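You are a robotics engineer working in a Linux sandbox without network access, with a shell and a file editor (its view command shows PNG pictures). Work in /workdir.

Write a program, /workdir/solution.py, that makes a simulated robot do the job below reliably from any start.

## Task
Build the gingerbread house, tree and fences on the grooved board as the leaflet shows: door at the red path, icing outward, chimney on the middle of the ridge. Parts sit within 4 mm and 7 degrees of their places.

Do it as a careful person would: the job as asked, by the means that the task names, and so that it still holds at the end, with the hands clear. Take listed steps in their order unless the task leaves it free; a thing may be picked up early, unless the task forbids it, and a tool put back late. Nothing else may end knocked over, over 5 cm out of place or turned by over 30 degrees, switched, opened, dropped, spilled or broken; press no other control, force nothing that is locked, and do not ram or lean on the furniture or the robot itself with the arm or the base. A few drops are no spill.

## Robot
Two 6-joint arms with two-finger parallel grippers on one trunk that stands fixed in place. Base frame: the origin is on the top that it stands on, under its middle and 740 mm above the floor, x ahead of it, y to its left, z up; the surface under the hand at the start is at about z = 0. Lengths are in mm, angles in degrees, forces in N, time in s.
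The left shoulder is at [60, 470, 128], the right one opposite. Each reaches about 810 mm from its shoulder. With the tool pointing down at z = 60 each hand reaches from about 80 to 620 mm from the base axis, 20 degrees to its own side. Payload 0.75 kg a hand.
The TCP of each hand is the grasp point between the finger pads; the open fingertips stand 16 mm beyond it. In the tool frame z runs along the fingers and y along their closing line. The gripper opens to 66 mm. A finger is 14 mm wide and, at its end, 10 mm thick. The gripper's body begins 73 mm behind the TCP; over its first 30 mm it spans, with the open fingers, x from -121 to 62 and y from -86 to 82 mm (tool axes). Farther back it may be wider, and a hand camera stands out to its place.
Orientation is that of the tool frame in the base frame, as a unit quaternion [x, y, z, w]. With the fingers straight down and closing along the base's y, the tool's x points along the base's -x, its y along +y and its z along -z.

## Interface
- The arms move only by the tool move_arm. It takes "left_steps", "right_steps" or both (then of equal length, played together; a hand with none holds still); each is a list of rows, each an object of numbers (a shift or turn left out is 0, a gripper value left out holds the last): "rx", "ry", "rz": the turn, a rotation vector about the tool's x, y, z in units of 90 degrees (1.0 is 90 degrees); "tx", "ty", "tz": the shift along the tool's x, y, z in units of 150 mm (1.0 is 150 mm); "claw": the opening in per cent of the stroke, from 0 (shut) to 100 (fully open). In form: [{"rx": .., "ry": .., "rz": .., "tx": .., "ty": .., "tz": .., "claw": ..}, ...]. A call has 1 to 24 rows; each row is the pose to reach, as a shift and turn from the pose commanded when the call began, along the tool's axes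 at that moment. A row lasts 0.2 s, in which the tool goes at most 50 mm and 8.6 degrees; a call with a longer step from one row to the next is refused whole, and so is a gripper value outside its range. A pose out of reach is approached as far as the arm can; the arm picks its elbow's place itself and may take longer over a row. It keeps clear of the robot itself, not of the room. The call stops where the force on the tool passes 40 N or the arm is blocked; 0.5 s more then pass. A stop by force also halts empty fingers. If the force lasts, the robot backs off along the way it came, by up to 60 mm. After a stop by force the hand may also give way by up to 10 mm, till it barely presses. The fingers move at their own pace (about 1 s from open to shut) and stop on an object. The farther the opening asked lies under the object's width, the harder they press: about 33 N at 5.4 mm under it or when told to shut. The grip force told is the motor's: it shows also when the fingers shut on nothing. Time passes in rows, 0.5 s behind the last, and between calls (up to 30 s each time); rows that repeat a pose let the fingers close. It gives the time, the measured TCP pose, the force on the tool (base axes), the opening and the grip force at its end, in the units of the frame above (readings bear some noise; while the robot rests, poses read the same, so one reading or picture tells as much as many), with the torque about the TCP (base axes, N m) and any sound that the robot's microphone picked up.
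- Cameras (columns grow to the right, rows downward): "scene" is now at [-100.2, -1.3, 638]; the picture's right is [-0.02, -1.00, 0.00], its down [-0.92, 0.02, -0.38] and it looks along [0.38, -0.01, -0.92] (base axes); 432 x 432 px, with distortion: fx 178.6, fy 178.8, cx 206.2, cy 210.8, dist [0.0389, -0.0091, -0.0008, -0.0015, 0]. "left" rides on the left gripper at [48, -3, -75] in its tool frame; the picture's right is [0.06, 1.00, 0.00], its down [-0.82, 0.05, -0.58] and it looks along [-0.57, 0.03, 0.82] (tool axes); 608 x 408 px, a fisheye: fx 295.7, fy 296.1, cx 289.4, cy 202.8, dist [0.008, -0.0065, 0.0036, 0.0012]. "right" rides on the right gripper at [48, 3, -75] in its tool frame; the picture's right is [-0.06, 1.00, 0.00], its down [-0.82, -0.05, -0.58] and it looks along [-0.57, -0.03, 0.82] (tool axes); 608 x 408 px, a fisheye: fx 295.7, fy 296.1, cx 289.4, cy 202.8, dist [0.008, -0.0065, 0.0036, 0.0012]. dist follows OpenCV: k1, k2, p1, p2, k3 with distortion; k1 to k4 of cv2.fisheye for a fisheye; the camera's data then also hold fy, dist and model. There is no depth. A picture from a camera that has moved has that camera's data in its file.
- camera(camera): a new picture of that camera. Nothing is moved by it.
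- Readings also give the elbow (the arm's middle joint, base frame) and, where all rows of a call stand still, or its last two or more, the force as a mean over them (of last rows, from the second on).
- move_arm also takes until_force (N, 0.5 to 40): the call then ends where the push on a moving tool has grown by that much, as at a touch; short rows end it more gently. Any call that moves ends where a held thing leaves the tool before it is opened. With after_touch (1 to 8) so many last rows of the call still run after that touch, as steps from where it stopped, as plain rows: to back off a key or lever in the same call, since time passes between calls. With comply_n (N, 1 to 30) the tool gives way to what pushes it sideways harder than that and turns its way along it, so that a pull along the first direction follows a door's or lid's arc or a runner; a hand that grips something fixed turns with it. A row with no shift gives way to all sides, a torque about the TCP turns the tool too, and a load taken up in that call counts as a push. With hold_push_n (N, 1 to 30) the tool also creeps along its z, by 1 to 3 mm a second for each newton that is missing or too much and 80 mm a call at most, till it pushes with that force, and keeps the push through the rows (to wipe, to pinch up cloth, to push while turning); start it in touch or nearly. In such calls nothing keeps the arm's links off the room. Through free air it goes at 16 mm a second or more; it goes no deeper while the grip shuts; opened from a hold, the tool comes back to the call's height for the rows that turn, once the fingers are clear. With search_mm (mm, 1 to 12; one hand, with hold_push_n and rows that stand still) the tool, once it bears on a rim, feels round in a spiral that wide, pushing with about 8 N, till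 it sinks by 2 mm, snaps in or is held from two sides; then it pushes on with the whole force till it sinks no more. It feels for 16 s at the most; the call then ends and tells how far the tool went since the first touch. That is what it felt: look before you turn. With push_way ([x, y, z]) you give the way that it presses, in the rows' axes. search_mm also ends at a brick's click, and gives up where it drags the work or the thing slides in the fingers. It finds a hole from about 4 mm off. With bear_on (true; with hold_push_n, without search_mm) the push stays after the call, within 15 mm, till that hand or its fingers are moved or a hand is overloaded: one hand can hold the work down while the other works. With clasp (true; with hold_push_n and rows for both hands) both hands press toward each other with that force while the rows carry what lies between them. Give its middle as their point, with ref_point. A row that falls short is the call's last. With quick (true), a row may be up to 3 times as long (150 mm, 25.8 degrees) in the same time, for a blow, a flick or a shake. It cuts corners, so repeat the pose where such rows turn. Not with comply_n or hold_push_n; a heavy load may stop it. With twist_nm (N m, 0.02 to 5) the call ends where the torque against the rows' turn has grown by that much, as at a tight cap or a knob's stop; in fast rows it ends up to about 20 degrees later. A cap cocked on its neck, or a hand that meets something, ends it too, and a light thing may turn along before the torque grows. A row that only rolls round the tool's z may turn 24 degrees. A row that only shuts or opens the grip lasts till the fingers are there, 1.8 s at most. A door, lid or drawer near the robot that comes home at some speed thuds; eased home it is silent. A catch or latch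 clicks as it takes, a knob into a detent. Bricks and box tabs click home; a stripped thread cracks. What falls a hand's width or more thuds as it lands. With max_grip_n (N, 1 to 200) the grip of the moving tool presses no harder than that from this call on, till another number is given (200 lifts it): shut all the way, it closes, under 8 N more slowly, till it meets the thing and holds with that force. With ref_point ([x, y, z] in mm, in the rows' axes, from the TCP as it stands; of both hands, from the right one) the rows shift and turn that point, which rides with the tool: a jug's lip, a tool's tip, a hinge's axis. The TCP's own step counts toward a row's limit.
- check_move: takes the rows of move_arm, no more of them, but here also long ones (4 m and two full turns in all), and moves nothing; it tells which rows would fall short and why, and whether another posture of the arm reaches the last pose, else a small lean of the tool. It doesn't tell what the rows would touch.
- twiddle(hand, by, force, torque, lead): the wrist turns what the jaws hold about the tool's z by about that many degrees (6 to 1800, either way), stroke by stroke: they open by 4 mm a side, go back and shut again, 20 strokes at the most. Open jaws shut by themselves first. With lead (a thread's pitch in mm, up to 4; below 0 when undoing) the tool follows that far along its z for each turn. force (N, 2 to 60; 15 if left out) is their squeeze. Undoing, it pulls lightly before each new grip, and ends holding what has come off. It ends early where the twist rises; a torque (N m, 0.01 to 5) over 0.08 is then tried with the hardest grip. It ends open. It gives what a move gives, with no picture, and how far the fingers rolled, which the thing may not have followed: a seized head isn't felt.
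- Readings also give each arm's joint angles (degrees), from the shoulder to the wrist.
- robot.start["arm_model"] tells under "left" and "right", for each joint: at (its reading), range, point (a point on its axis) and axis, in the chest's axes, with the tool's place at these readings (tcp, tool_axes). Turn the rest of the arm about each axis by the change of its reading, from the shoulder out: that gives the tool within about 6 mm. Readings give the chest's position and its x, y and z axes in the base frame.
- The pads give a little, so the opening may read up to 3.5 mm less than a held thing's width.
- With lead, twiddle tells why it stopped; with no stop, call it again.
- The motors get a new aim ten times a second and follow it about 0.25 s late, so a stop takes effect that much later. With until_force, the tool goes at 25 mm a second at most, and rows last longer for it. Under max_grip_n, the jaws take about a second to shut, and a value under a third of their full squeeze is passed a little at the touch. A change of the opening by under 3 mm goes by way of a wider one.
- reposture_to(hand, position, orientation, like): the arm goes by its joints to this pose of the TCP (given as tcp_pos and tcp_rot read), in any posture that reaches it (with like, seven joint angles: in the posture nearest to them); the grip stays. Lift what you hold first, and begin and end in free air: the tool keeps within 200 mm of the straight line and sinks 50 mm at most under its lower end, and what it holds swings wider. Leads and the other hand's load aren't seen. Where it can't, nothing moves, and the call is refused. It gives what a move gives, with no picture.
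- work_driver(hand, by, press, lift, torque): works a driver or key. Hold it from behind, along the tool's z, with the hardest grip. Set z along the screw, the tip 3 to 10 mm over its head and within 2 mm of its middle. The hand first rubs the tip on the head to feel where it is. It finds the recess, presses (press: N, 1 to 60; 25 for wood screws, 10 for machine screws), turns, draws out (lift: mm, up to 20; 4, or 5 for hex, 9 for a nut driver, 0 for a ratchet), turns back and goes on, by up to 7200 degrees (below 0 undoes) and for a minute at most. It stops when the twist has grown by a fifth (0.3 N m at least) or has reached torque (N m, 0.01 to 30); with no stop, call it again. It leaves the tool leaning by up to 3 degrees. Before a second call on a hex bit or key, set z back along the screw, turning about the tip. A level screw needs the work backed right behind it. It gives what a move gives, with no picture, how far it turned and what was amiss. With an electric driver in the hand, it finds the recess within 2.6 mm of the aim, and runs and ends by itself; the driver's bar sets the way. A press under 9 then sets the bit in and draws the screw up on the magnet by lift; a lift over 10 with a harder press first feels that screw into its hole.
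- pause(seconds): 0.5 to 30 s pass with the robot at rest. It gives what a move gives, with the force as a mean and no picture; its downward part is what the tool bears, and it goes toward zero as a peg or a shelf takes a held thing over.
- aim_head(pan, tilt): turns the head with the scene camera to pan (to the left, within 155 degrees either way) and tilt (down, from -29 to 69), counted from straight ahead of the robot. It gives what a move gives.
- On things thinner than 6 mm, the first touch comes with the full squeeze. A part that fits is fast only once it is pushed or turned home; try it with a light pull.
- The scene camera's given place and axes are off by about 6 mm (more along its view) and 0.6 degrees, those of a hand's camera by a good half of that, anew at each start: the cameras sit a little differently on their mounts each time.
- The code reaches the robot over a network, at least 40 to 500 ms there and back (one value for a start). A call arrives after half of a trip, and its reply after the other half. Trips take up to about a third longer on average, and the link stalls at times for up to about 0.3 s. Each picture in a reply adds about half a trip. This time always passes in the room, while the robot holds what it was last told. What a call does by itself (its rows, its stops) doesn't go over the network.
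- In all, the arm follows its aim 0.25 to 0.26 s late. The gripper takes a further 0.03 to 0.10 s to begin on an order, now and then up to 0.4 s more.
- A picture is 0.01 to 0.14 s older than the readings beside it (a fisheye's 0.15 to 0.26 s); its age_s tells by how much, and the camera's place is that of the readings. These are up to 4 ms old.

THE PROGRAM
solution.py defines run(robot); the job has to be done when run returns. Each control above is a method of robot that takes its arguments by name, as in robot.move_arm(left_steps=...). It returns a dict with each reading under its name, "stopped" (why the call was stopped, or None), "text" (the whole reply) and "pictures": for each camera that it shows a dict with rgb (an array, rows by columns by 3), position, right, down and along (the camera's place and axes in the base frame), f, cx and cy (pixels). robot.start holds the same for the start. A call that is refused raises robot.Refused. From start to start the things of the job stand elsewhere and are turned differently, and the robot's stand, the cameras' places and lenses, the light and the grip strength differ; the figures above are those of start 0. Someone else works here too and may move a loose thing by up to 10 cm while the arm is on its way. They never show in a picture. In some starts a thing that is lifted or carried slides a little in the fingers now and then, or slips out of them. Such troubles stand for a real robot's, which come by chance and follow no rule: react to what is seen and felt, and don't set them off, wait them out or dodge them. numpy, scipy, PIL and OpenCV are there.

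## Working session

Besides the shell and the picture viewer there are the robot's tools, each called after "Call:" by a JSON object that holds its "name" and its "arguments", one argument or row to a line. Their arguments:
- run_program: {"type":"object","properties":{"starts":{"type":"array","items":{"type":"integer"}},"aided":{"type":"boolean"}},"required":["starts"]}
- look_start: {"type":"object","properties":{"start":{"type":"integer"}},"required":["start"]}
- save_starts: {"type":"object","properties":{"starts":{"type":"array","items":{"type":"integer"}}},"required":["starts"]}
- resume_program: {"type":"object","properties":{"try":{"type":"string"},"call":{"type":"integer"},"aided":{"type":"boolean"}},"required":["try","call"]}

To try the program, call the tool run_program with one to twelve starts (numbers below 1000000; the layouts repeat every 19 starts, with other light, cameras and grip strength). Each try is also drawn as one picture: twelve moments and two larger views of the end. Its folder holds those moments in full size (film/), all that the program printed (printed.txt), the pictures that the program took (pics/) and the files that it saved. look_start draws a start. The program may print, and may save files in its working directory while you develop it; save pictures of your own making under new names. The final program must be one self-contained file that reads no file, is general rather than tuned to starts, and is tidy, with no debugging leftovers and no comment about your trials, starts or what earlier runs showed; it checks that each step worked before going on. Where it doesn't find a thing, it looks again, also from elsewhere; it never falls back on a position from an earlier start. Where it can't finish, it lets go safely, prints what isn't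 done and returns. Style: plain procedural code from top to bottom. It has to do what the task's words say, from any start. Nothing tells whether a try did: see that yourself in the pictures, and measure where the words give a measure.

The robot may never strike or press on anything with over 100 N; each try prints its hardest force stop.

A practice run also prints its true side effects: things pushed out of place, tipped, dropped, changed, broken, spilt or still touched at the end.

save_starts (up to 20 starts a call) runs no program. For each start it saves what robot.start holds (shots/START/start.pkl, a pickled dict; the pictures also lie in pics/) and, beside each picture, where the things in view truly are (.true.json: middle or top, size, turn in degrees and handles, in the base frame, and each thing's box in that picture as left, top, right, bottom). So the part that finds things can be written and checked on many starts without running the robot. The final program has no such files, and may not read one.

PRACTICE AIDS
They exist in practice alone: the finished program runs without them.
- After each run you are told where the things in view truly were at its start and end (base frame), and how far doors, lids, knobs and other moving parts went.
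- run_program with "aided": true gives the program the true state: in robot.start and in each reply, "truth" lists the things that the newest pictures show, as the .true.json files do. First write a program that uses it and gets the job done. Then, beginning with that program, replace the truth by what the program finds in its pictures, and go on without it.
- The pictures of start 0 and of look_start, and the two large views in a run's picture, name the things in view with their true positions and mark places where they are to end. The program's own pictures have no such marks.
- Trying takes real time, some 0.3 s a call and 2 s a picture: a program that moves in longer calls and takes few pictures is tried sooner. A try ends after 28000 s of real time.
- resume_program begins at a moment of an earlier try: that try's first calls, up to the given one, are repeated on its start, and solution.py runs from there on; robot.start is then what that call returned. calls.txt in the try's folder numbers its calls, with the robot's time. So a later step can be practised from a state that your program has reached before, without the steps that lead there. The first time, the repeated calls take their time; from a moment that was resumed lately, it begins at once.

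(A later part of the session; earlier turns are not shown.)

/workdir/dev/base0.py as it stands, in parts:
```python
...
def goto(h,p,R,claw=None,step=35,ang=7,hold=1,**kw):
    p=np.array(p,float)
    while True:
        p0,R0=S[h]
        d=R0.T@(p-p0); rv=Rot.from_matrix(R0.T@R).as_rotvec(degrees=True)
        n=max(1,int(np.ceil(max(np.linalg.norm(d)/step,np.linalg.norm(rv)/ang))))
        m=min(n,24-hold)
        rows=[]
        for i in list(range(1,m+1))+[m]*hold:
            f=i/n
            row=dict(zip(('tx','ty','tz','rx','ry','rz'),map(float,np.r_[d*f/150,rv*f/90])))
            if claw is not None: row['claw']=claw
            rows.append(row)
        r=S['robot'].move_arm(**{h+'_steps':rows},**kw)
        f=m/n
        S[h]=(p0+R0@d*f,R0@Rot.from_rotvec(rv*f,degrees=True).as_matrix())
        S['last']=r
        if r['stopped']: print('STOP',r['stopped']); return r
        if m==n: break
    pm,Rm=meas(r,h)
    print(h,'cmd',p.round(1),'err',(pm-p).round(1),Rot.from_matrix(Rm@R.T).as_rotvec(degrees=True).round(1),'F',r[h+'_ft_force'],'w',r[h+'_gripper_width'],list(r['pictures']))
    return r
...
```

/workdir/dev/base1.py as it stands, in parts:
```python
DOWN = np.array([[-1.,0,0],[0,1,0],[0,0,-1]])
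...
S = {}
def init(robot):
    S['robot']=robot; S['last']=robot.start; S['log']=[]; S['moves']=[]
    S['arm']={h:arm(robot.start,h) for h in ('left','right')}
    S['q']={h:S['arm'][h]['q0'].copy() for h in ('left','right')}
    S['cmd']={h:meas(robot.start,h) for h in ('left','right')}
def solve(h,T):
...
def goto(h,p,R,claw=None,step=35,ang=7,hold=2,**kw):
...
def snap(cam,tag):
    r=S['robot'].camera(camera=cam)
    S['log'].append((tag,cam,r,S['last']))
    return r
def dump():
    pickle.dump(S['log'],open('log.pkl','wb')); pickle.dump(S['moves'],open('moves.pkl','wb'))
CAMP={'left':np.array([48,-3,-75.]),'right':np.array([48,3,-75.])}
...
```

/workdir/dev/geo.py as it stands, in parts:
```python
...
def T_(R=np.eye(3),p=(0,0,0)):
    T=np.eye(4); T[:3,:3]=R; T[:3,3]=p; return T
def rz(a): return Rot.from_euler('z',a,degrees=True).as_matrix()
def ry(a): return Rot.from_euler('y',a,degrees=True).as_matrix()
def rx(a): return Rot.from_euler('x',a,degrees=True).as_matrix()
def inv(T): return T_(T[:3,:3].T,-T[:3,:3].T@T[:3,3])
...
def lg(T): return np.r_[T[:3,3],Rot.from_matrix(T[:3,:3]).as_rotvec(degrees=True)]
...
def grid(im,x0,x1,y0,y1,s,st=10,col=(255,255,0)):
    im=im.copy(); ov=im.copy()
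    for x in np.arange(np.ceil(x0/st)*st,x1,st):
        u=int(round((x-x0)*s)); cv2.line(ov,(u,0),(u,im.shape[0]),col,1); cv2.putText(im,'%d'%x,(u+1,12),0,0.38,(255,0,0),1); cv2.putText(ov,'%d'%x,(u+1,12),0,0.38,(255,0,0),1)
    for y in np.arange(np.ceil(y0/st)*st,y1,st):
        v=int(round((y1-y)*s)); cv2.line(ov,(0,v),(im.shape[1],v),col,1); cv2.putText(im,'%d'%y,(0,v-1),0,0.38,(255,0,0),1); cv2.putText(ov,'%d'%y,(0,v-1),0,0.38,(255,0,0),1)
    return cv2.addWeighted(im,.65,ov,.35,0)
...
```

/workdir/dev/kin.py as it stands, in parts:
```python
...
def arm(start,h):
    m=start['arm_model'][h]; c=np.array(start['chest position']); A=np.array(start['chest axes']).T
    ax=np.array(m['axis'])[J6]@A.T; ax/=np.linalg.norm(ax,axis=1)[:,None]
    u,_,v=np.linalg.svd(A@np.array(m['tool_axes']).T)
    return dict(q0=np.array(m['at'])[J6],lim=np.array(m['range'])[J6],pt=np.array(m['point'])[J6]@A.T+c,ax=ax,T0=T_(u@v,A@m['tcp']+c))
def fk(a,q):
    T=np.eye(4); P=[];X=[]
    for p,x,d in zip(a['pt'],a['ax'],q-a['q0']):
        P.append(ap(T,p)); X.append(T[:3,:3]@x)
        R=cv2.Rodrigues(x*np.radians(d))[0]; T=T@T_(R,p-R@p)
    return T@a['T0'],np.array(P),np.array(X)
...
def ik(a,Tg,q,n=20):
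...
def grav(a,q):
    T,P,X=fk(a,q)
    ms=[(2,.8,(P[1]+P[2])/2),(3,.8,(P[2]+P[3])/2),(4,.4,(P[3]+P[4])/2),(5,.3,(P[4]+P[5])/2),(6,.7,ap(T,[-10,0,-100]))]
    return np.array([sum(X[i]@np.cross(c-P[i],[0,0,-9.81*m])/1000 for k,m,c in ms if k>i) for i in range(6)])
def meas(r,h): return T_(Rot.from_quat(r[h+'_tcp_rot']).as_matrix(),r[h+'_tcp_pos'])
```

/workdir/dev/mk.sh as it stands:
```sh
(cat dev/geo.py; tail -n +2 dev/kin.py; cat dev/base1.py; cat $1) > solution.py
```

View /tmp/m.png

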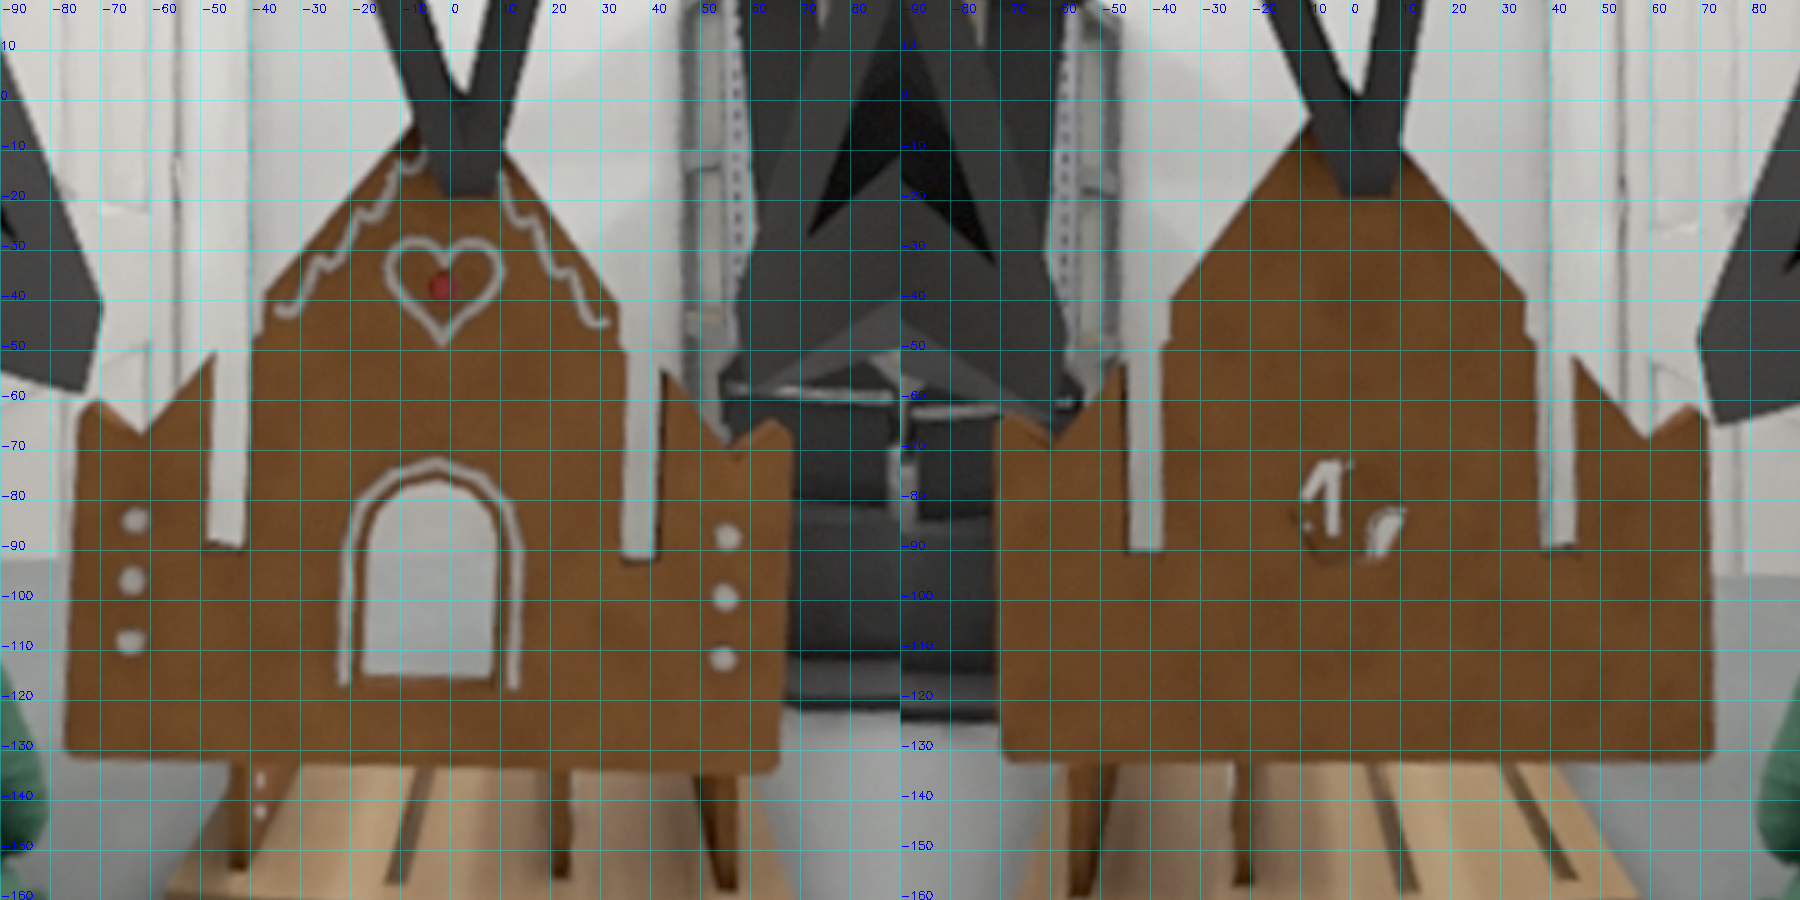

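View /tmp/m2.png

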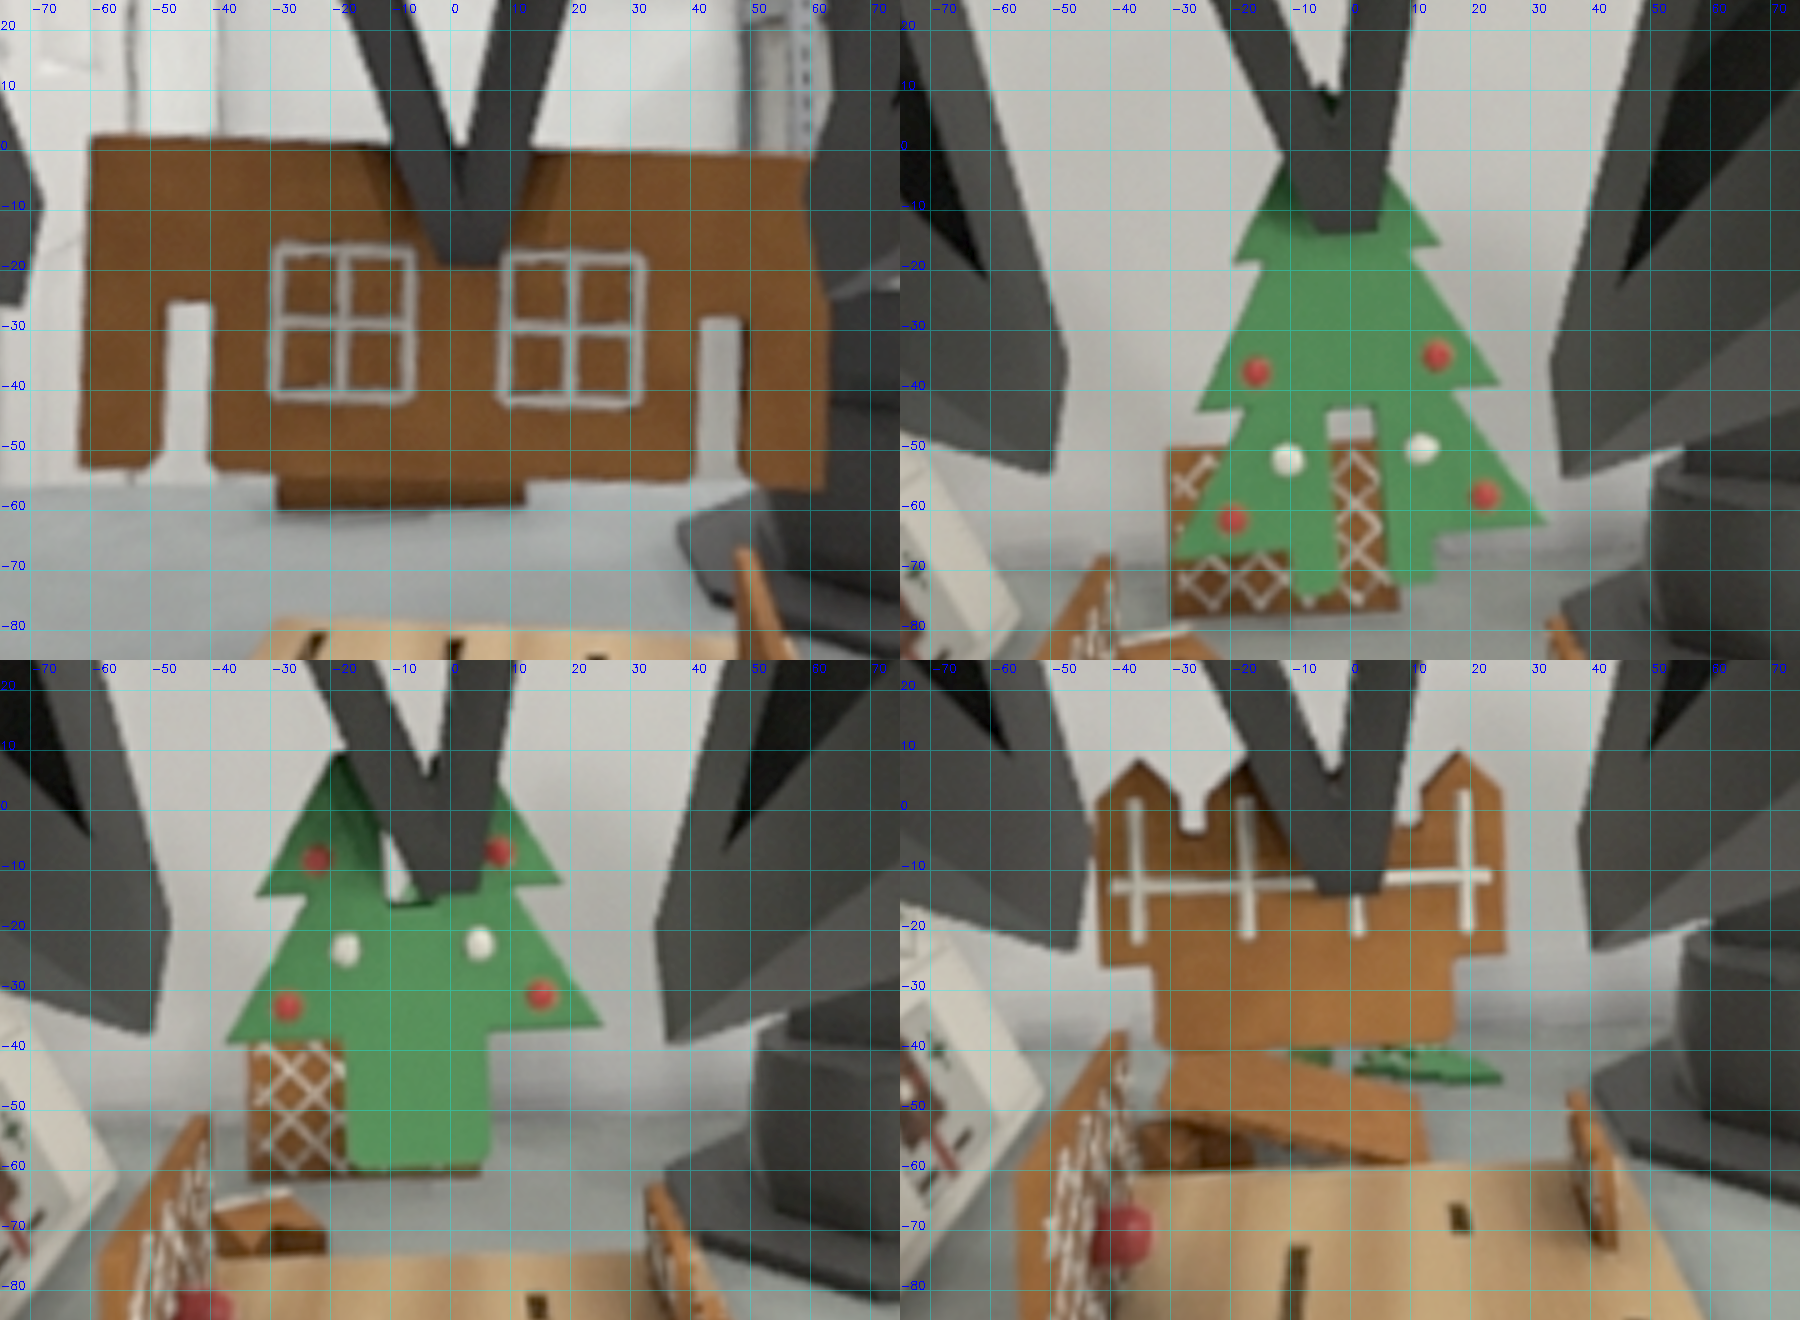

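```bash
cd /workdir; cat > /tmp/a.py <<'EOF'
import sys; sys.path.insert(0,'/workdir/dev')
from kin import *
np.set_printoptions(suppress=True,linewidth=200,precision=2)
M=pickle.load(open('runs/005_start0/moves.pkl','rb'))
st=pickle.load(open('shots/0/start.pkl','rb'))
A={h:arm(st,h) for h in ('left','right')}
import matplotlib; matplotlib.use('Agg'); import matplotlib.pyplot as plt
fig,ax=plt.subplots(2,6,figsize=(18,7))
last={}
for h,q0,q1,r in M:
    qm,_=ik(A[h],meas(r,h),q1)
    d=qm-last.get(h,qm); last[h]=qm
    for j in range(6):
        ax[int(h=='right'),j].plot(np.arcsinh(d[j]*5),qm[j]-q1[j],'.',c=plt.cm.jet(grav(A[h],q1)[1]/12)); ax[int(h=='right'),j].grid(True)
plt.tight_layout(); plt.savefig('/tmp/m.png',dpi=90)
for h,q0,q1,r in M[2:9]:
    qm,_=ik(A[h],meas(r,h),q1); print(h,q1,qm-q1,np.array(r[h+'_tcp_pos']),r[h+'_ft_force'])
EOF
python3 /tmp/a.py
```

```text
Traceback (most recent call last):
  File "/tmp/a.py", line 7, in <module>
    import matplotlib; matplotlib.use('Agg'); import matplotlib.pyplot as plt
    ^^^^^^^^^^^^^^^^^
ModuleNotFoundError: No module named 'matplotlib'
```

View /tmp/m.png

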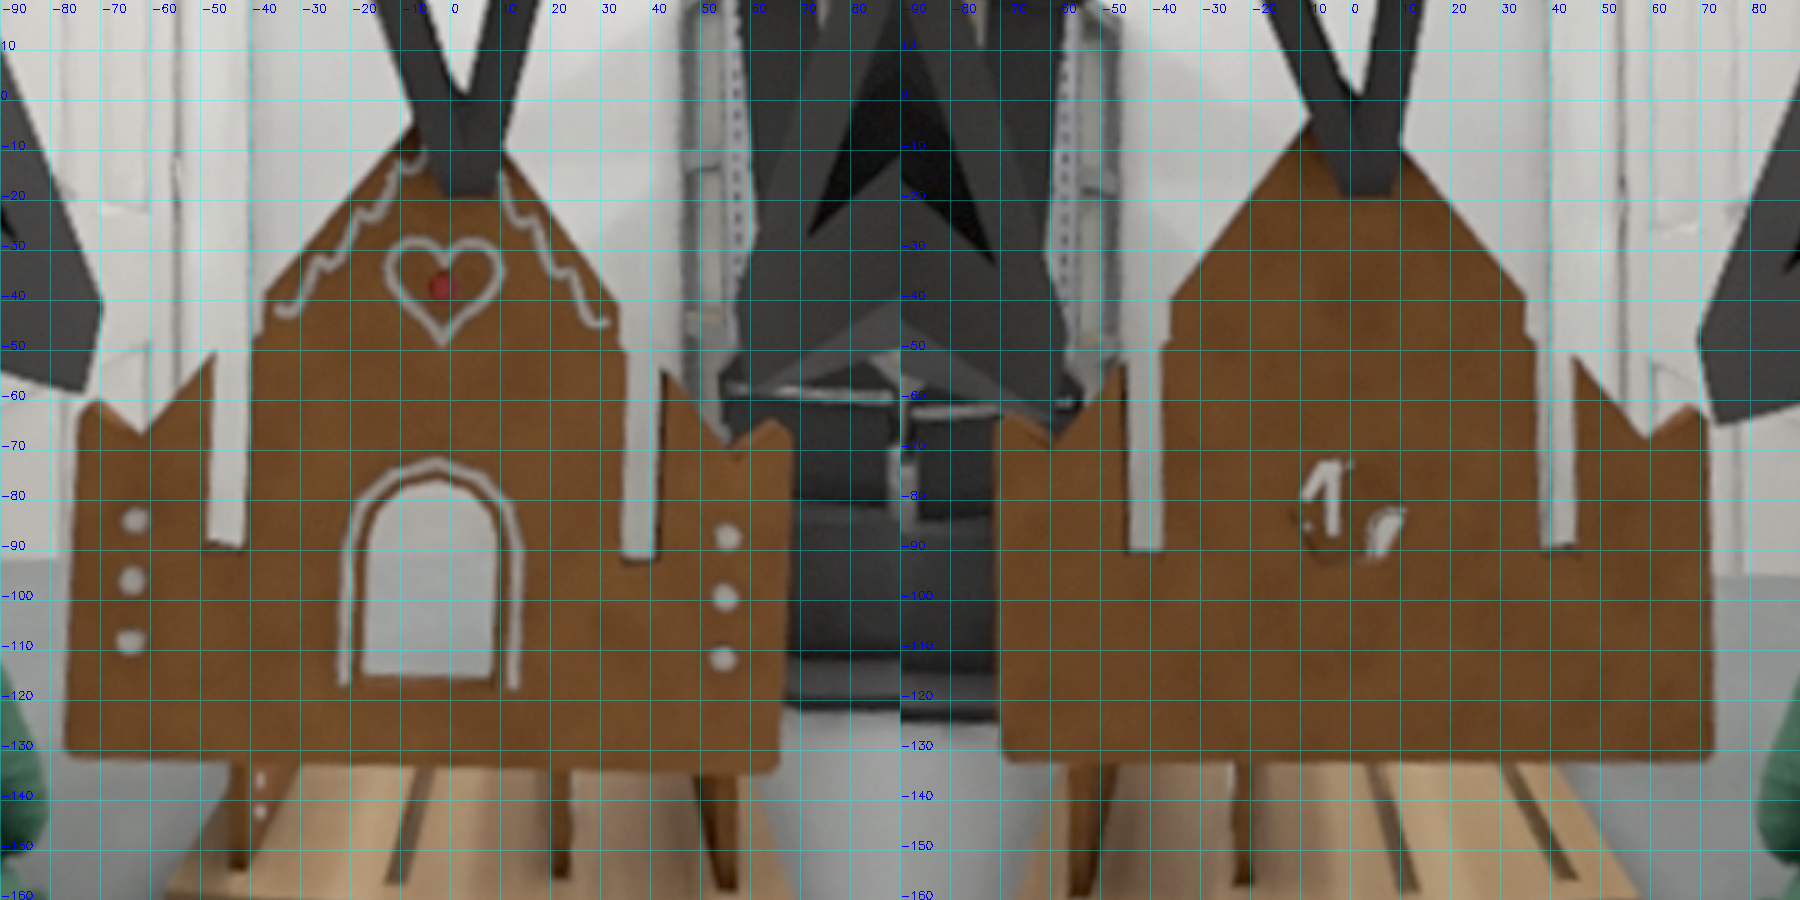

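```bash
cd /workdir; cat > /tmp/a.py <<'EOF'
import sys; sys.path.insert(0,'/workdir/dev')
from kin import *
np.set_printoptions(suppress=True,linewidth=200,precision=2,floatmode='fixed',sign=' ')
M=pickle.load(open('runs/005_start0/moves.pkl','rb'))
st=pickle.load(open('shots/0/start.pkl','rb'))
A={h:arm(st,h) for h in ('left','right')}
last={};D={'left':[],'right':[]}
for h,q0,q1,r in M:
    qm,_=ik(A[h],meas(r,h),q1)
    d=qm-last.get(h,qm); last[h]=qm
    D[h].append((q1-q0,d,qm-q1,grav(A[h],q1)))
for h in D:
    c,d,e,g=[np.array(x) for x in zip(*D[h])]
    for j in range(6):
        o=''
        for sg in (1,-1):
            for lo,hi in ((.15,2),(2,10),(10,999)):
                m=(d[:,j]*sg>lo)&(d[:,j]*sg<=hi)
                if m.any(): o+=' | %+d %4.1f: n%2d %5.2f±%.2f'%(sg,lo,m.sum(),e[m,j].mean(),e[m,j].std())
        print(h,j,o)
for x in D['left'][1:8]: print(*x[:3])
EOF
python3 /tmp/a.py
```

```text
left 0  | +1  0.1: n 3  0.27±0.04 | +1  2.0: n 4 -0.41±0.29 | +1 10.0: n 6  0.20±0.13 | -1  0.1: n 2 -0.05±0.04 | -1  2.0: n 3  0.28±0.45 | -1 10.0: n 3 -0.26±0.29
left 1  | +1  0.1: n 5 -0.02±0.28 | +1  2.0: n 3 -0.40±0.04 | +1 10.0: n10 -0.31±0.24 | -1  0.1: n 4  0.14±0.49 | -1  2.0: n 2 -0.06±0.44 | -1 10.0: n 6 -0.12±0.25
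left 2  | +1  0.1: n 9 -0.20±0.18 | +1  2.0: n 4 -0.26±0.10 | +1 10.0: n 9 -0.12±0.20 | -1  0.1: n 3 -0.06±0.06 | -1  2.0: n 4  0.66±0.13 | -1 10.0: n11  0.60±0.28
left 3  | +1  0.1: n 8 -0.06±0.59 | +1 10.0: n 1 -1.29±0.00 | -1  0.1: n 9 -0.61±0.39
left 4  | +1  0.1: n 4 -0.01±0.13 | +1  2.0: n 4 -0.24±0.21 | +1 10.0: n 7 -0.42±0.17 | -1  0.1: n10  0.04±0.21 | -1  2.0: n 7  0.02±0.25 | -1 10.0: n 7  0.18±0.15
left 5  | +1  0.1: n 4  0.63±0.24 | +1  2.0: n 3 -0.45±0.12 | +1 10.0: n 7 -0.30±0.23 | -1  0.1: n 5  0.21±0.27 | -1  2.0: n 3  0.14±0.38 | -1 10.0: n 9  0.42±0.15
right 0  | +1  0.1: n12 -0.26±0.49 | +1  2.0: n 1 -0.05±0.00 | +1 10.0: n 5 -0.04±0.28 | -1  0.1: n11  0.10±1.04 | -1  2.0: n 1 -0.09±0.00 | -1 10.0: n 4 -0.81±0.90
right 1  | +1  0.1: n10  0.03±0.37 | +1  2.0: n10 -0.25±0.67 | +1 10.0: n 8 -0.31±0.48 | -1  0.1: n 1  1.99±0.00 | -1  2.0: n 8  0.17±0.80 | -1 10.0: n 6 -0.32±0.36
right 2  | +1  0.1: n 8 -0.08±0.21 | +1  2.0: n 4 -0.07±0.30 | +1 10.0: n10  0.57±0.63 | -1  0.1: n 7  1.13±0.50 | -1  2.0: n 8  0.80±0.45 | -1 10.0: n12  1.23±0.58
right 3  | +1  0.1: n 8  0.47±1.04 | +1 10.0: n 1  0.16±0.00 | -1  0.1: n14 -0.31±0.93 | -1 10.0: n 1  0.44±0.00
right 4  | +1  0.1: n 7 -1.01±0.83 | +1  2.0: n 6 -0.23±0.99 | +1 10.0: n 6 -0.55±0.60 | -1  0.1: n14 -0.14±0.50 | -1  2.0: n10 -0.21±0.58 | -1 10.0: n 7 -0.38±0.71
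right 5  | +1  0.1: n 7  0.07±0.32 | +1  2.0: n 1 -0.95±0.00 | +1 10.0: n 9 -0.57±0.60 | -1  0.1: n 9  0.08±0.46 | -1  2.0: n 1  1.91±0.00 | -1 10.0: n13  0.25±0.22
[ -0.00   0.71  14.64  -0.00 -15.35   0.01] [  0.50  -0.01  14.52  -0.22 -15.32   0.34] [ 0.22 -0.19 -0.22 -0.34 -0.06  0.39]
[ 0.01 -0.08  0.36 -0.00 -0.28  0.01] [-0.05 -0.06  0.49 -0.00 -0.31 -0.04] [ 0.16 -0.17 -0.10 -0.34 -0.08  0.34]
[ 0.04  0.01 -0.03  0.00  0.01  0.04] [ 0.00  0.00  0.02 -0.00 -0.02  0.00] [ 0.12 -0.18 -0.06 -0.34 -0.12  0.30]
[-0.05  2.23  6.17 -0.00 -8.40 -0.04] [ 0.06  2.03  5.91 -0.01 -8.17  0.03] [ 0.23 -0.37 -0.32 -0.35  0.11  0.37]
[-0.01  0.00  0.49 -0.00 -0.50 -0.01] [-0.01 -0.02  0.60 -0.00 -0.58 -0.00] [ 0.23 -0.39 -0.21 -0.35  0.02  0.38]
[-0.00  0.01  0.08 -0.00 -0.08 -0.00] [-0.02  0.00  0.04  0.00 -0.04 -0.01] [ 0.22 -0.40 -0.25 -0.35  0.07  0.36]
[ 0.01 -2.17 -7.08  0.00  9.25  0.00] [ 0.01 -1.34 -6.01 -0.13  8.72 -0.18] [ 0.23  0.43  0.82 -0.49 -0.46  0.19]
```

```bash
cd /workdir; cat > /tmp/r.py <<'EOF'
def jmove(h,qs,**kw):
    Ts=[fk(S['arm'][h],q)[0] for q in qs]
    rows=[dict(zip(('tx','ty','tz','rx','ry','rz'),map(float,lg(inv(S['cmd'][h])@t)/[150,150,150,90,90,90]))) for t in Ts]
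    r=S['robot'].move_arm(**{h+'_steps':rows},**kw); S['last']=r; S['cmd'][h]=Ts[-1]; S['q'][h]=qs[-1].copy()
    qm=ik(S['arm'][h],meas(r,h),qs[-1])[0]
    S['moves'].append((h,qs[-1].copy(),qm,{k:v for k,v in r.items() if k!='truth'}))
    return qm
def run(robot):
    init(robot)
    B=[t for t in robot.start['truth'] if 'board' in t['name']][0]; print(B)
    Bc=np.array(B['centre'])+[0,0,10]
    rng=np.random.default_rng(1)
    goto('right',[250,-330,280],DOWN); goto('left',[250,330,280],DOWN)
    for h,sg in (('left',1),('right',-1)):
        n=0; Ps=[]
        while len(Ps)<12:
            yw=rng.uniform(-170,90)*sg; p=np.r_[Bc[:2]+rng.uniform(-90,90,2)+[0,sg*60],rng.uniform(130,240)]
            if len(Ps)>8: p[1]+=sg*110; p[2]=rng.uniform(220,260); yw=-90*sg+rng.uniform(-30,30)
            R=rz(yw)@ry(-rng.uniform(-20,20))@rx(rng.uniform(-12,12))@DOWN
            c=p+R@CAMP[h]; d=R.T@(Bc-c); off=np.degrees(np.arctan2(-d[0],d[2]))
            if not 8<off<35 or abs(d[1])/np.linalg.norm(d)>.3 or p[0]>340 or p[0]<200: continue
            if solve(h,T_(R,p)) is None: continue
            Ps.append((yw,p,R))
        Ps.sort(key=lambda x:x[0])
        for yw,p,R in Ps:
            goto(h,p,R,hold=3); snap(h,'board')
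        goto(h,[260,80*sg,200],rz(-40*sg)@DOWN)
        S['moves'].clear() if h=='left' else None
        q0=S['q'][h].copy()
        seq=list(np.arange(0,1.3,.2))+list(np.arange(1,-1.3,-.2))+list(np.arange(-1,.1,.2))
        for s in seq:
            qm=jmove(h,[q0+s]); print(h,'%.1f'%s,qm-q0)
        for i in range(3):
            r=robot.pause(seconds=2); print('pause',ik(S['arm'][h],meas(r,h),q0)[0]-q0)
        for sgn in (1,-1,1,-1):
            jmove(h,[q0+sgn*3,q0+sgn*3])
            qm=jmove(h,[q0+sgn*a for a in (-1.2,1.0,-.8,.65,-.5,.4,-.3,.2,-.1,0)]); print('dither',qm-q0)
        goto(h,[250,330*sg,280],DOWN)
    dump()
EOF
sh dev/mk.sh /tmp/r.py
```

```text
(no output)
```

Call:
{"name": "run_program", "arguments": {
  "starts": [0,14],
  "aided": true
}}

```text
start 0: the program crashed; ended at 83 s after 58 calls; force stops 0; side effects: none; picture: runs/006_start0/film.png
truly, at the start (base frame, mm): grooved white board middle [268.0, -4.0, 10.0], turned -92.0 degrees; gingerbread gable with the door middle [286.0, 284.0, 76.0], turned -82.0 degrees; gingerbread gable with the window middle [342.0, 292.0, 76.0], turned -82.0 degrees; gingerbread side wall middle [175.0, 268.0, 34.0], turned -82.0 degrees; gingerbread roof panel middle [299.0, -256.0, 53.0], turned -90.0 degrees; gingerbread fence middle [198.0, -234.0, 31.0], turned -90.0 degrees; gingerbread side wall middle [231.0, 276.0, 34.0], turned -82.0 degrees; gingerbread roof panel middle [361.0, -257.0, 53.0], turned -90.0 degrees; gingerbread fence middle [197.0, -333.0, 31.0], turned -90.0 degrees; lower half of the tree middle [248.0, -234.0, 41.0], turned -90.0 degrees; upper half of the tree middle [247.0, -334.0, 53.0], turned -90.0 degrees; gingerbread chimney middle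 [356.0, -421.0, 12.0], turned -152.0 degrees; wall rack middle [258.0, 280.0, 9.0], turned -82.0 degrees; green staff t-shirt middle [507.0, 143.0, 44.0]; roof rack middle [282.0, -284.0, 9.0], turned -90.0 degrees; gingerbread house leaflet middle [548.0, -319.0, 133.0], turned -91.0 degrees
truly, at the end (base frame, mm): grooved white board middle [268.0, -4.0, 10.0], turned -92.0 degrees; gingerbread gable with the door middle [286.0, 284.0, 76.0], turned -82.0 degrees; gingerbread gable with the window middle [342.0, 292.0, 76.0], turned -82.0 degrees; gingerbread side wall middle [175.0, 268.0, 34.0], turned -82.0 degrees; gingerbread roof panel middle [299.0, -256.0, 53.0], turned -90.0 degrees; gingerbread fence middle [198.0, -234.0, 31.0], turned -90.0 degrees; gingerbread side wall middle [231.0, 276.0, 34.0], turned -82.0 degrees; gingerbread roof panel middle [361.0, -257.0, 53.0], turned -90.0 degrees; gingerbread fence middle [197.0, -333.0, 31.0], turned -90.0 degrees; lower half of the tree middle [248.0, -234.0, 41.0], turned -90.0 degrees; upper half of the tree middle [247.0, -334.0, 53.0], turned -90.0 degrees; gingerbread chimney middle [356.0, -421.0, 12.0], turned -152.0 degrees; roof rack middle [282.0, -284.0, 9.0], turned -90.0 degrees; wall rack middle [258.0, 280.0, 9.0], turned -82.0 degrees; green staff t-shirt middle [507.0, 143.0, 44.0]; gingerbread house leaflet middle [548.0, -319.0, 133.0], turned -91.0 degrees
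{'name': 'grooved white board', 'centre': [268.0, -4.0, 10.0], 'size': [280.0, 200.0, 20.0], 'yaw': -92.0, 'tilt': 0, 'foot_top_z': [0.0, 20.0]}
left 0.0 [ 0.43  1.33  0.02 -0.78  0.16  0.31]
left 0.2 [ 0.4   1.3   0.03 -0.62  0.19  0.28]
left 0.4 [ 0.61  1.34 -0.06 -0.7   0.32  0.38]
left 0.6 [ 0.64  1.29  0.3  -0.3   0.43  0.4 ]
left 0.8 [ 0.84  1.25  0.65 -0.07  0.69  0.6 ]
left 1.0 [1.04 1.31 0.85 0.03 0.83 1.27]
left 1.2 [1.23 1.19 1.06 0.52 0.76 1.45]
left 1.0 [1.22 1.25 0.99 0.51 0.93 1.18]
left 0.8 [1.22 1.29 0.86 0.19 1.02 1.19]
left 0.6 [1.05 1.2  0.92 0.18 0.88 1.03]
left 0.4 [ 0.92  1.33  0.53 -0.22  0.73  0.9 ]
left 0.2 [ 0.64  1.29  0.02 -0.46  0.71  0.77]
left 0.0 [ 0.43  1.27 -0.19 -0.62  0.6   0.56]
left -0.2 [ 0.18  1.2  -0.21 -0.69  0.12  0.31]
left -0.4 [-0.02  1.09 -0.36 -0.76  0.13  0.1 ]
left -0.6 [-0.19  0.82 -0.41 -1.14 -0.29 -0.06]
left -0.8 [-0.28  0.53 -0.5  -1.52 -0.5  -0.25]
left -1.0 [-0.66  0.48 -0.68 -1.5  -0.6  -0.53]
left -1.2 [-0.71  0.1  -0.7  -1.88 -0.79 -0.58]
left -1.0 [-0.77  0.08 -0.73 -1.79 -0.81 -0.64]
left -0.8 [-0.61  0.03 -0.74 -1.63 -0.74 -0.48]
left -0.6 [-0.43 -0.02 -0.68 -1.32 -0.58 -0.19]
left -0.4 [-0.37 -0.05 -0.47 -1.18 -0.26 -0.14]
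left -0.2 [ 0.    0.01 -0.44 -1.12 -0.09  0.12]
left -0.0 [ 0.15  0.07 -0.38 -0.97  0.12  0.28]
pause [ 0.13  0.1  -0.26 -0.81  0.13  0.25]
pause [ 0.21  0.04 -0.1  -0.97  0.02  0.34]
pause [ 0.22  0.1  -0.12 -0.89  0.07  0.34]
Traceback (most recent call last):
  File "solution.py", line 166, in run
    jmove(h,[q0+sgn*3,q0+sgn*3])
    ~~~~~^^^^^^^^^^^^^^^^^^^^^^^
  File "solution.py", line 134, in jmove
    r=S['robot'].move_arm(**{h+'_steps':rows},**kw); S['last']=r; S['cmd'][h]=Ts[-1]; S['q'][h]=qs[-1].copy()
Refused: row 1 steps farther than a row can; nothing moved

start 14: the program crashed; ended at 87 s after 58 calls; force stops 0; side effects: none; picture: runs/006_start14/film.png
truly, at the start (base frame, mm): grooved white board middle [334.0, -37.0, 10.0], turned 8.0 degrees; gingerbread gable with the door middle [388.0, 268.0, 76.0], turned -72.0 degrees; gingerbread gable with the window middle [441.0, 285.0, 76.0], turned -72.0 degrees; gingerbread side wall middle [281.0, 233.0, 34.0], turned -72.0 degrees; gingerbread roof panel middle [387.0, -262.0, 53.0], turned -90.0 degrees; gingerbread fence middle [286.0, -240.0, 31.0], turned -90.0 degrees; gingerbread side wall middle [335.0, 250.0, 34.0], turned -72.0 degrees; gingerbread roof panel middle [449.0, -262.0, 53.0], turned -90.0 degrees; gingerbread fence middle [286.0, -340.0, 31.0], turned -90.0 degrees; lower half of the tree middle [336.0, -240.0, 41.0], turned -90.0 degrees; upper half of the tree middle [336.0, -340.0, 53.0], turned -90.0 degrees; gingerbread chimney middle [457.0, -444.0, 27.0], turned -43.0 degrees; wall rack middle [361.0, 259.0, 9.0], turned -72.0 degrees; roof rack middle [370.0, -290.0, 9.0], turned -90.0 degrees; green staff t-shirt middle [607.0, 143.0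, 44.0]; gingerbread house leaflet middle [639.0, -247.0, 133.0], turned -88.0 degrees
truly, at the end (base frame, mm): grooved white board middle [334.0, -37.0, 10.0], turned 8.0 degrees; gingerbread gable with the door middle [388.0, 268.0, 76.0], turned -72.0 degrees; gingerbread gable with the window middle [441.0, 285.0, 76.0], turned -72.0 degrees; gingerbread side wall middle [281.0, 233.0, 34.0], turned -72.0 degrees; gingerbread roof panel middle [387.0, -262.0, 53.0], turned -90.0 degrees; gingerbread fence middle [286.0, -240.0, 31.0], turned -90.0 degrees; gingerbread side wall middle [335.0, 250.0, 34.0], turned -72.0 degrees; gingerbread roof panel middle [449.0, -262.0, 53.0], turned -90.0 degrees; gingerbread fence middle [286.0, -340.0, 31.0], turned -90.0 degrees; lower half of the tree middle [336.0, -240.0, 41.0], turned -90.0 degrees; upper half of the tree middle [336.0, -340.0, 53.0], turned -90.0 degrees; gingerbread chimney middle [457.0, -444.0, 27.0], turned -43.0 degrees; wall rack middle [361.0, 259.0, 9.0], turned -72.0 degrees; roof rack middle [370.0, -290.0, 9.0], turned -90.0 degrees; green staff t-shirt middle [607.0, 143.0, 44.0]; gingerbread house leaflet middle [639.0, -247.0, 133.0], turned -88.0 degrees
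{'name': 'grooved white board', 'centre': [334.0, -37.0, 10.0], 'size': [280.0, 200.0, 20.0], 'yaw': 8.0, 'tilt': 0, 'foot_top_z': [0.0, 20.0]}
left 0.0 [ 0.03  1.07 -0.29 -0.27 -0.06  0.26]
left 0.2 [ 0.22  1.06 -0.27 -0.19  0.18  0.46]
left 0.4 [ 0.38  1.   -0.07  0.13  0.21  0.76]
left 0.6 [0.66 1.1  0.33 0.28 0.36 0.89]
left 0.8 [0.88 0.91 0.59 0.45 0.45 1.11]
left 1.0 [1.04 0.96 0.57 0.68 1.15 1.16]
left 1.2 [1.14 1.07 0.57 0.76 1.3  1.36]
left 1.0 [1.17 1.16 0.52 0.77 1.24 1.39]
left 0.8 [1.15 1.21 0.09 0.52 1.38 1.27]
left 0.6 [0.9  1.12 0.22 0.44 0.94 0.87]
left 0.4 [0.54 1.2  0.12 0.42 0.96 0.52]
left 0.2 [0.5  1.04 0.27 0.27 0.48 0.51]
left 0.0 [ 0.25  1.18 -0.11  0.11  0.56  0.26]
left -0.2 [ 0.13  1.11 -0.25 -0.29  0.35  0.14]
left -0.4 [-0.24  0.92 -0.4  -0.59  0.02 -0.37]
left -0.6 [-0.4   0.92 -0.97 -0.65  0.02 -0.53]
left -0.8 [-0.46  0.68 -1.11 -1.03 -0.19 -0.7 ]
left -1.0 [-0.8   0.54 -1.18 -1.   -0.47 -1.04]
left -1.2 [-0.81  0.42 -1.48 -1.29 -0.54 -0.94]
left -1.0 [-0.79  0.3  -1.58 -1.28 -0.66 -0.92]
left -0.8 [-0.82  0.13 -0.93 -1.05 -0.88 -1.05]
left -0.6 [-0.52  0.22 -0.98 -0.99 -0.51 -0.75]
left -0.4 [-0.38  0.17 -0.96 -0.84 -0.3  -0.62]
left -0.2 [-0.27  0.14 -0.09 -0.54 -0.64 -0.51]
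left -0.0 [ 0.03  0.18 -0.2  -0.4  -0.07 -0.21]
pause [ 0.04  0.17 -0.17 -0.4  -0.1  -0.2 ]
pause [ 0.04  0.14 -0.11 -0.4  -0.13 -0.19]
pause [ 0.02  0.19 -0.16 -0.32 -0.04 -0.22]
Traceback (most recent call last):
  File "solution.py", line 166, in run
    jmove(h,[q0+sgn*3,q0+sgn*3])
    ~~~~~^^^^^^^^^^^^^^^^^^^^^^^
  File "solution.py", line 134, in jmove
    r=S['robot'].move_arm(**{h+'_steps':rows},**kw); S['last']=r; S['cmd'][h]=Ts[-1]; S['q'][h]=qs[-1].copy()
Refused: row 1 steps farther than a row can; nothing moved
```

```bash
cd /workdir; ls runs; cat runs/*_start14/printed.txt
```

```text
002_start0
003_start0
004_start0
005_start0
006_start0
006_start14
{'name': 'grooved white board', 'centre': [334.0, -37.0, 10.0], 'size': [280.0, 200.0, 20.0], 'yaw': 8.0, 'tilt': 0, 'foot_top_z': [0.0, 20.0]}
left 0.0 [ 0.03  1.07 -0.29 -0.27 -0.06  0.26]
left 0.2 [ 0.22  1.06 -0.27 -0.19  0.18  0.46]
left 0.4 [ 0.38  1.   -0.07  0.13  0.21  0.76]
left 0.6 [0.66 1.1  0.33 0.28 0.36 0.89]
left 0.8 [0.88 0.91 0.59 0.45 0.45 1.11]
left 1.0 [1.04 0.96 0.57 0.68 1.15 1.16]
left 1.2 [1.14 1.07 0.57 0.76 1.3  1.36]
left 1.0 [1.17 1.16 0.52 0.77 1.24 1.39]
left 0.8 [1.15 1.21 0.09 0.52 1.38 1.27]
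left 0.6 [0.9  1.12 0.22 0.44 0.94 0.87]
left 0.4 [0.54 1.2  0.12 0.42 0.96 0.52]
left 0.2 [0.5  1.04 0.27 0.27 0.48 0.51]
left 0.0 [ 0.25  1.18 -0.11  0.11  0.56  0.26]
left -0.2 [ 0.13  1.11 -0.25 -0.29  0.35  0.14]
left -0.4 [-0.24  0.92 -0.4  -0.59  0.02 -0.37]
left -0.6 [-0.4   0.92 -0.97 -0.65  0.02 -0.53]
left -0.8 [-0.46  0.68 -1.11 -1.03 -0.19 -0.7 ]
left -1.0 [-0.8   0.54 -1.18 -1.   -0.47 -1.04]
left -1.2 [-0.81  0.42 -1.48 -1.29 -0.54 -0.94]
left -1.0 [-0.79  0.3  -1.58 -1.28 -0.66 -0.92]
left -0.8 [-0.82  0.13 -0.93 -1.05 -0.88 -1.05]
left -0.6 [-0.52  0.22 -0.98 -0.99 -0.51 -0.75]
left -0.4 [-0.38  0.17 -0.96 -0.84 -0.3  -0.62]
left -0.2 [-0.27  0.14 -0.09 -0.54 -0.64 -0.51]
left -0.0 [ 0.03  0.18 -0.2  -0.4  -0.07 -0.21]
pause [ 0.04  0.17 -0.17 -0.4  -0.1  -0.2 ]
pause [ 0.04  0.14 -0.11 -0.4  -0.13 -0.19]
pause [ 0.02  0.19 -0.16 -0.32 -0.04 -0.22]
Traceback (most recent call last):
  File "solution.py", line 166, in run
    jmove(h,[q0+sgn*3,q0+sgn*3])
    ~~~~~^^^^^^^^^^^^^^^^^^^^^^^
  File "solution.py", line 134, in jmove
    r=S['robot'].move_arm(**{h+'_steps':rows},**kw); S['last']=r; S['cmd'][h]=Ts[-1]; S['q'][h]=qs[-1].copy()
Refused: row 1 steps farther than a row can; nothing moved
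```

```bash
cd /workdir
cat > /tmp/a.py <<'EOF'
import sys; sys.path.insert(0,'/workdir/dev')
from kin import *
from scipy.ndimage import gaussian_filter, maximum_filter
for s in range(19):
    st=pickle.load(open(f'shots/{s}/start.pkl','rb')); o='%2d'%s
    for c in ('right','scene'):
        im=cv2.GaussianBlur(st['pictures'][c]['rgb'].astype('f4'),(0,0),.7)
        L=np.log(im+6); a=L[...,0]-L[...,1]; b=L[...,1]-L[...,2]; v=im.mean(2)
        m=(v>np.percentile(v,80))&(abs(a)<.25)&(abs(b)<.25); wa,wb=np.median(a[m]),np.median(b[m]); a-=wa;b-=wb
        o+=' | %s wb %5.2f %5.2f v%3d'%(c[0],wa,wb,np.percentile(v,97))
        m=(v>30)&(np.hypot(a,b)>.4)
        H,ea,eb=np.histogram2d(a[m],b[m],bins=100,range=[[-1.5,1.5],[-1.5,1.5]]); H=gaussian_filter(H,1)
        def pk(a0,a1,b0,b1):
            c_=(ea[1:]+ea[:-1])/2; M=H*((c_>a0)&(c_<a1))[:,None]*((c_>b0)&(c_<b1))[None]*(H==maximum_filter(H,3))
            i,j=np.unravel_index(M.argmax(),M.shape); return ' (%5.2f %4.2f)'%(c_[i],c_[j])
        o+=pk(.1,.4,.2,.7)+pk(.42,.9,.5,1.5)+pk(.6,1.5,-.3,.3)
        if c=='right': o+=pk(-1.5,-.3,.42,1)+pk(-1.5,-.3,0,.4)
    print(o)
EOF
python3 /tmp/a.py
```

```text
 0 | r wb  0.01 -0.01 v205 ( 0.28 0.37) ( 0.49 0.58) ( 0.76 0.10) (-0.59 0.52) (-0.53 0.26) | s wb -0.01  0.01 v158 ( 0.26 0.34) (-1.48 -1.48) ( 0.85 0.10)
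 1 | r wb  0.01  0.02 v214 ( 0.28 0.37) ( 0.49 0.61) ( 0.76 0.10) (-0.56 0.52) (-0.53 0.26) | s wb -0.02  0.04 v172 ( 0.28 0.34) ( 0.49 0.58) ( 0.82 0.10)
 2 | r wb -0.03 -0.01 v216 ( 0.28 0.37) ( 0.49 0.61) ( 0.82 0.10) (-0.59 0.52) (-0.53 0.26) | s wb  0.03  0.04 v182 ( 0.28 0.34) ( 0.49 0.58) ( 0.85 0.10)
 3 | r wb  0.00  0.00 v227 ( 0.28 0.40) ( 0.49 0.65) ( 0.76 0.10) (-0.59 0.55) (-0.53 0.26) | s wb -0.01  0.04 v158 ( 0.28 0.34) ( 0.49 0.58) ( 0.89 0.10)
 4 | r wb -0.01  0.01 v172 ( 0.28 0.40) ( 0.49 0.61) ( 0.89 0.07) (-0.56 0.52) (-0.53 0.26) | s wb  0.00  0.13 v161 ( 0.26 0.34) (-1.48 -1.48) ( 0.85 0.10)
 5 | r wb -0.04 -0.01 v240 ( 0.28 0.37) ( 0.49 0.58) ( 0.73 0.10) (-0.59 0.52) (-0.53 0.26) | s wb -0.10 -0.01 v161 ( 0.28 0.34) ( 0.49 0.58) ( 0.85 0.10)
 6 | r wb -0.00  0.04 v208 ( 0.28 0.34) ( 0.49 0.55) ( 0.79 0.07) (-0.61 0.52) (-0.53 0.22) | s wb -0.02  0.03 v171 ( 0.28 0.34) ( 0.49 0.58) ( 0.85 0.10)
 7 | r wb -0.01 -0.01 v201 ( 0.28 0.37) ( 0.52 0.61) ( 0.89 0.13) (-0.59 0.52) (-0.53 0.26) | s wb -0.02  0.01 v173 ( 0.28 0.34) ( 0.49 0.55) ( 0.85 0.10)
 8 | r wb  0.02  0.03 v234 ( 0.28 0.37) ( 0.49 0.61) ( 1.15 0.07) (-0.56 0.52) (-0.53 0.26) | s wb  0.02  0.06 v174 ( 0.26 0.34) ( 0.49 0.61) ( 0.85 0.10)
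 9 | r wb  0.00  0.04 v199 ( 0.28 0.34) ( 0.49 0.58) ( 1.12 0.02) (-0.53 0.49) (-0.53 0.22) | s wb  0.01  0.05 v169 ( 0.26 0.34) ( 0.46 0.55) ( 0.85 0.10)
10 | r wb -0.01  0.05 v210 ( 0.28 0.34) ( 0.49 0.58) ( 1.12 0.02) (-0.59 0.49) (-0.53 0.22) | s wb  0.00  0.05 v169 ( 0.28 0.34) ( 0.49 0.58) ( 0.85 0.10)
11 | r wb  0.05  0.07 v215 ( 0.28 0.34) ( 0.49 0.58) ( 0.82 0.10) (-0.53 0.49) (-0.53 0.22) | s wb  0.03  0.03 v178 ( 0.26 0.34) ( 0.46 0.55) ( 0.85 0.13)
12 | r wb -0.04 -0.01 v205 ( 0.28 0.37) ( 0.49 0.61) ( 1.21 0.07) (-0.61 0.55) (-0.53 0.26) | s wb -0.01  0.00 v175 ( 0.28 0.34) ( 0.46 0.52) ( 0.85 0.10)
13 | r wb  0.00  0.00 v194 ( 0.28 0.37) ( 0.49 0.58) ( 1.06 0.05) (-0.59 0.52) (-0.53 0.26) | s wb -0.01  0.03 v173 ( 0.28 0.34) ( 0.46 0.52) ( 0.89 0.10)
14 | r wb  0.01  0.02 v212 ( 0.26 0.37) ( 0.52 0.61) ( 0.82 0.10) (-0.61 0.55) (-0.53 0.26) | s wb  0.00  0.02 v181 ( 0.28 0.34) ( 0.52 0.61) ( 0.85 0.10)
15 | r wb  0.02  0.04 v191 ( 0.28 0.34) ( 0.49 0.58) ( 1.12 0.05) (-0.56 0.49) (-0.53 0.22) | s wb  0.02  0.04 v176 ( 0.28 0.34) (-1.48 -1.48) ( 0.85 0.10)
16 | r wb -0.01  0.00 v214 ( 0.26 0.37) ( 0.49 0.61) ( 0.73 0.10) (-0.61 0.55) (-0.53 0.26) | s wb -0.02  0.03 v154 ( 0.28 0.34) (-1.48 -1.48) ( 0.89 0.10)
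17 | r wb  0.00  0.04 v155 ( 0.28 0.34) ( 0.46 0.55) ( 0.70 0.07) (-1.48 -1.48) (-0.56 0.22) | s wb -0.03  0.01 v165 ( 0.28 0.37) ( 0.79 0.55) ( 0.85 0.10)
18 | r wb  0.01  0.06 v190 ( 0.28 0.34) ( 0.49 0.58) ( 0.76 0.07) (-0.56 0.49) (-0.53 0.22) | s wb -0.00  0.04 v147 ( 0.28 0.34) ( 0.49 0.82) ( 0.85 0.10)
```

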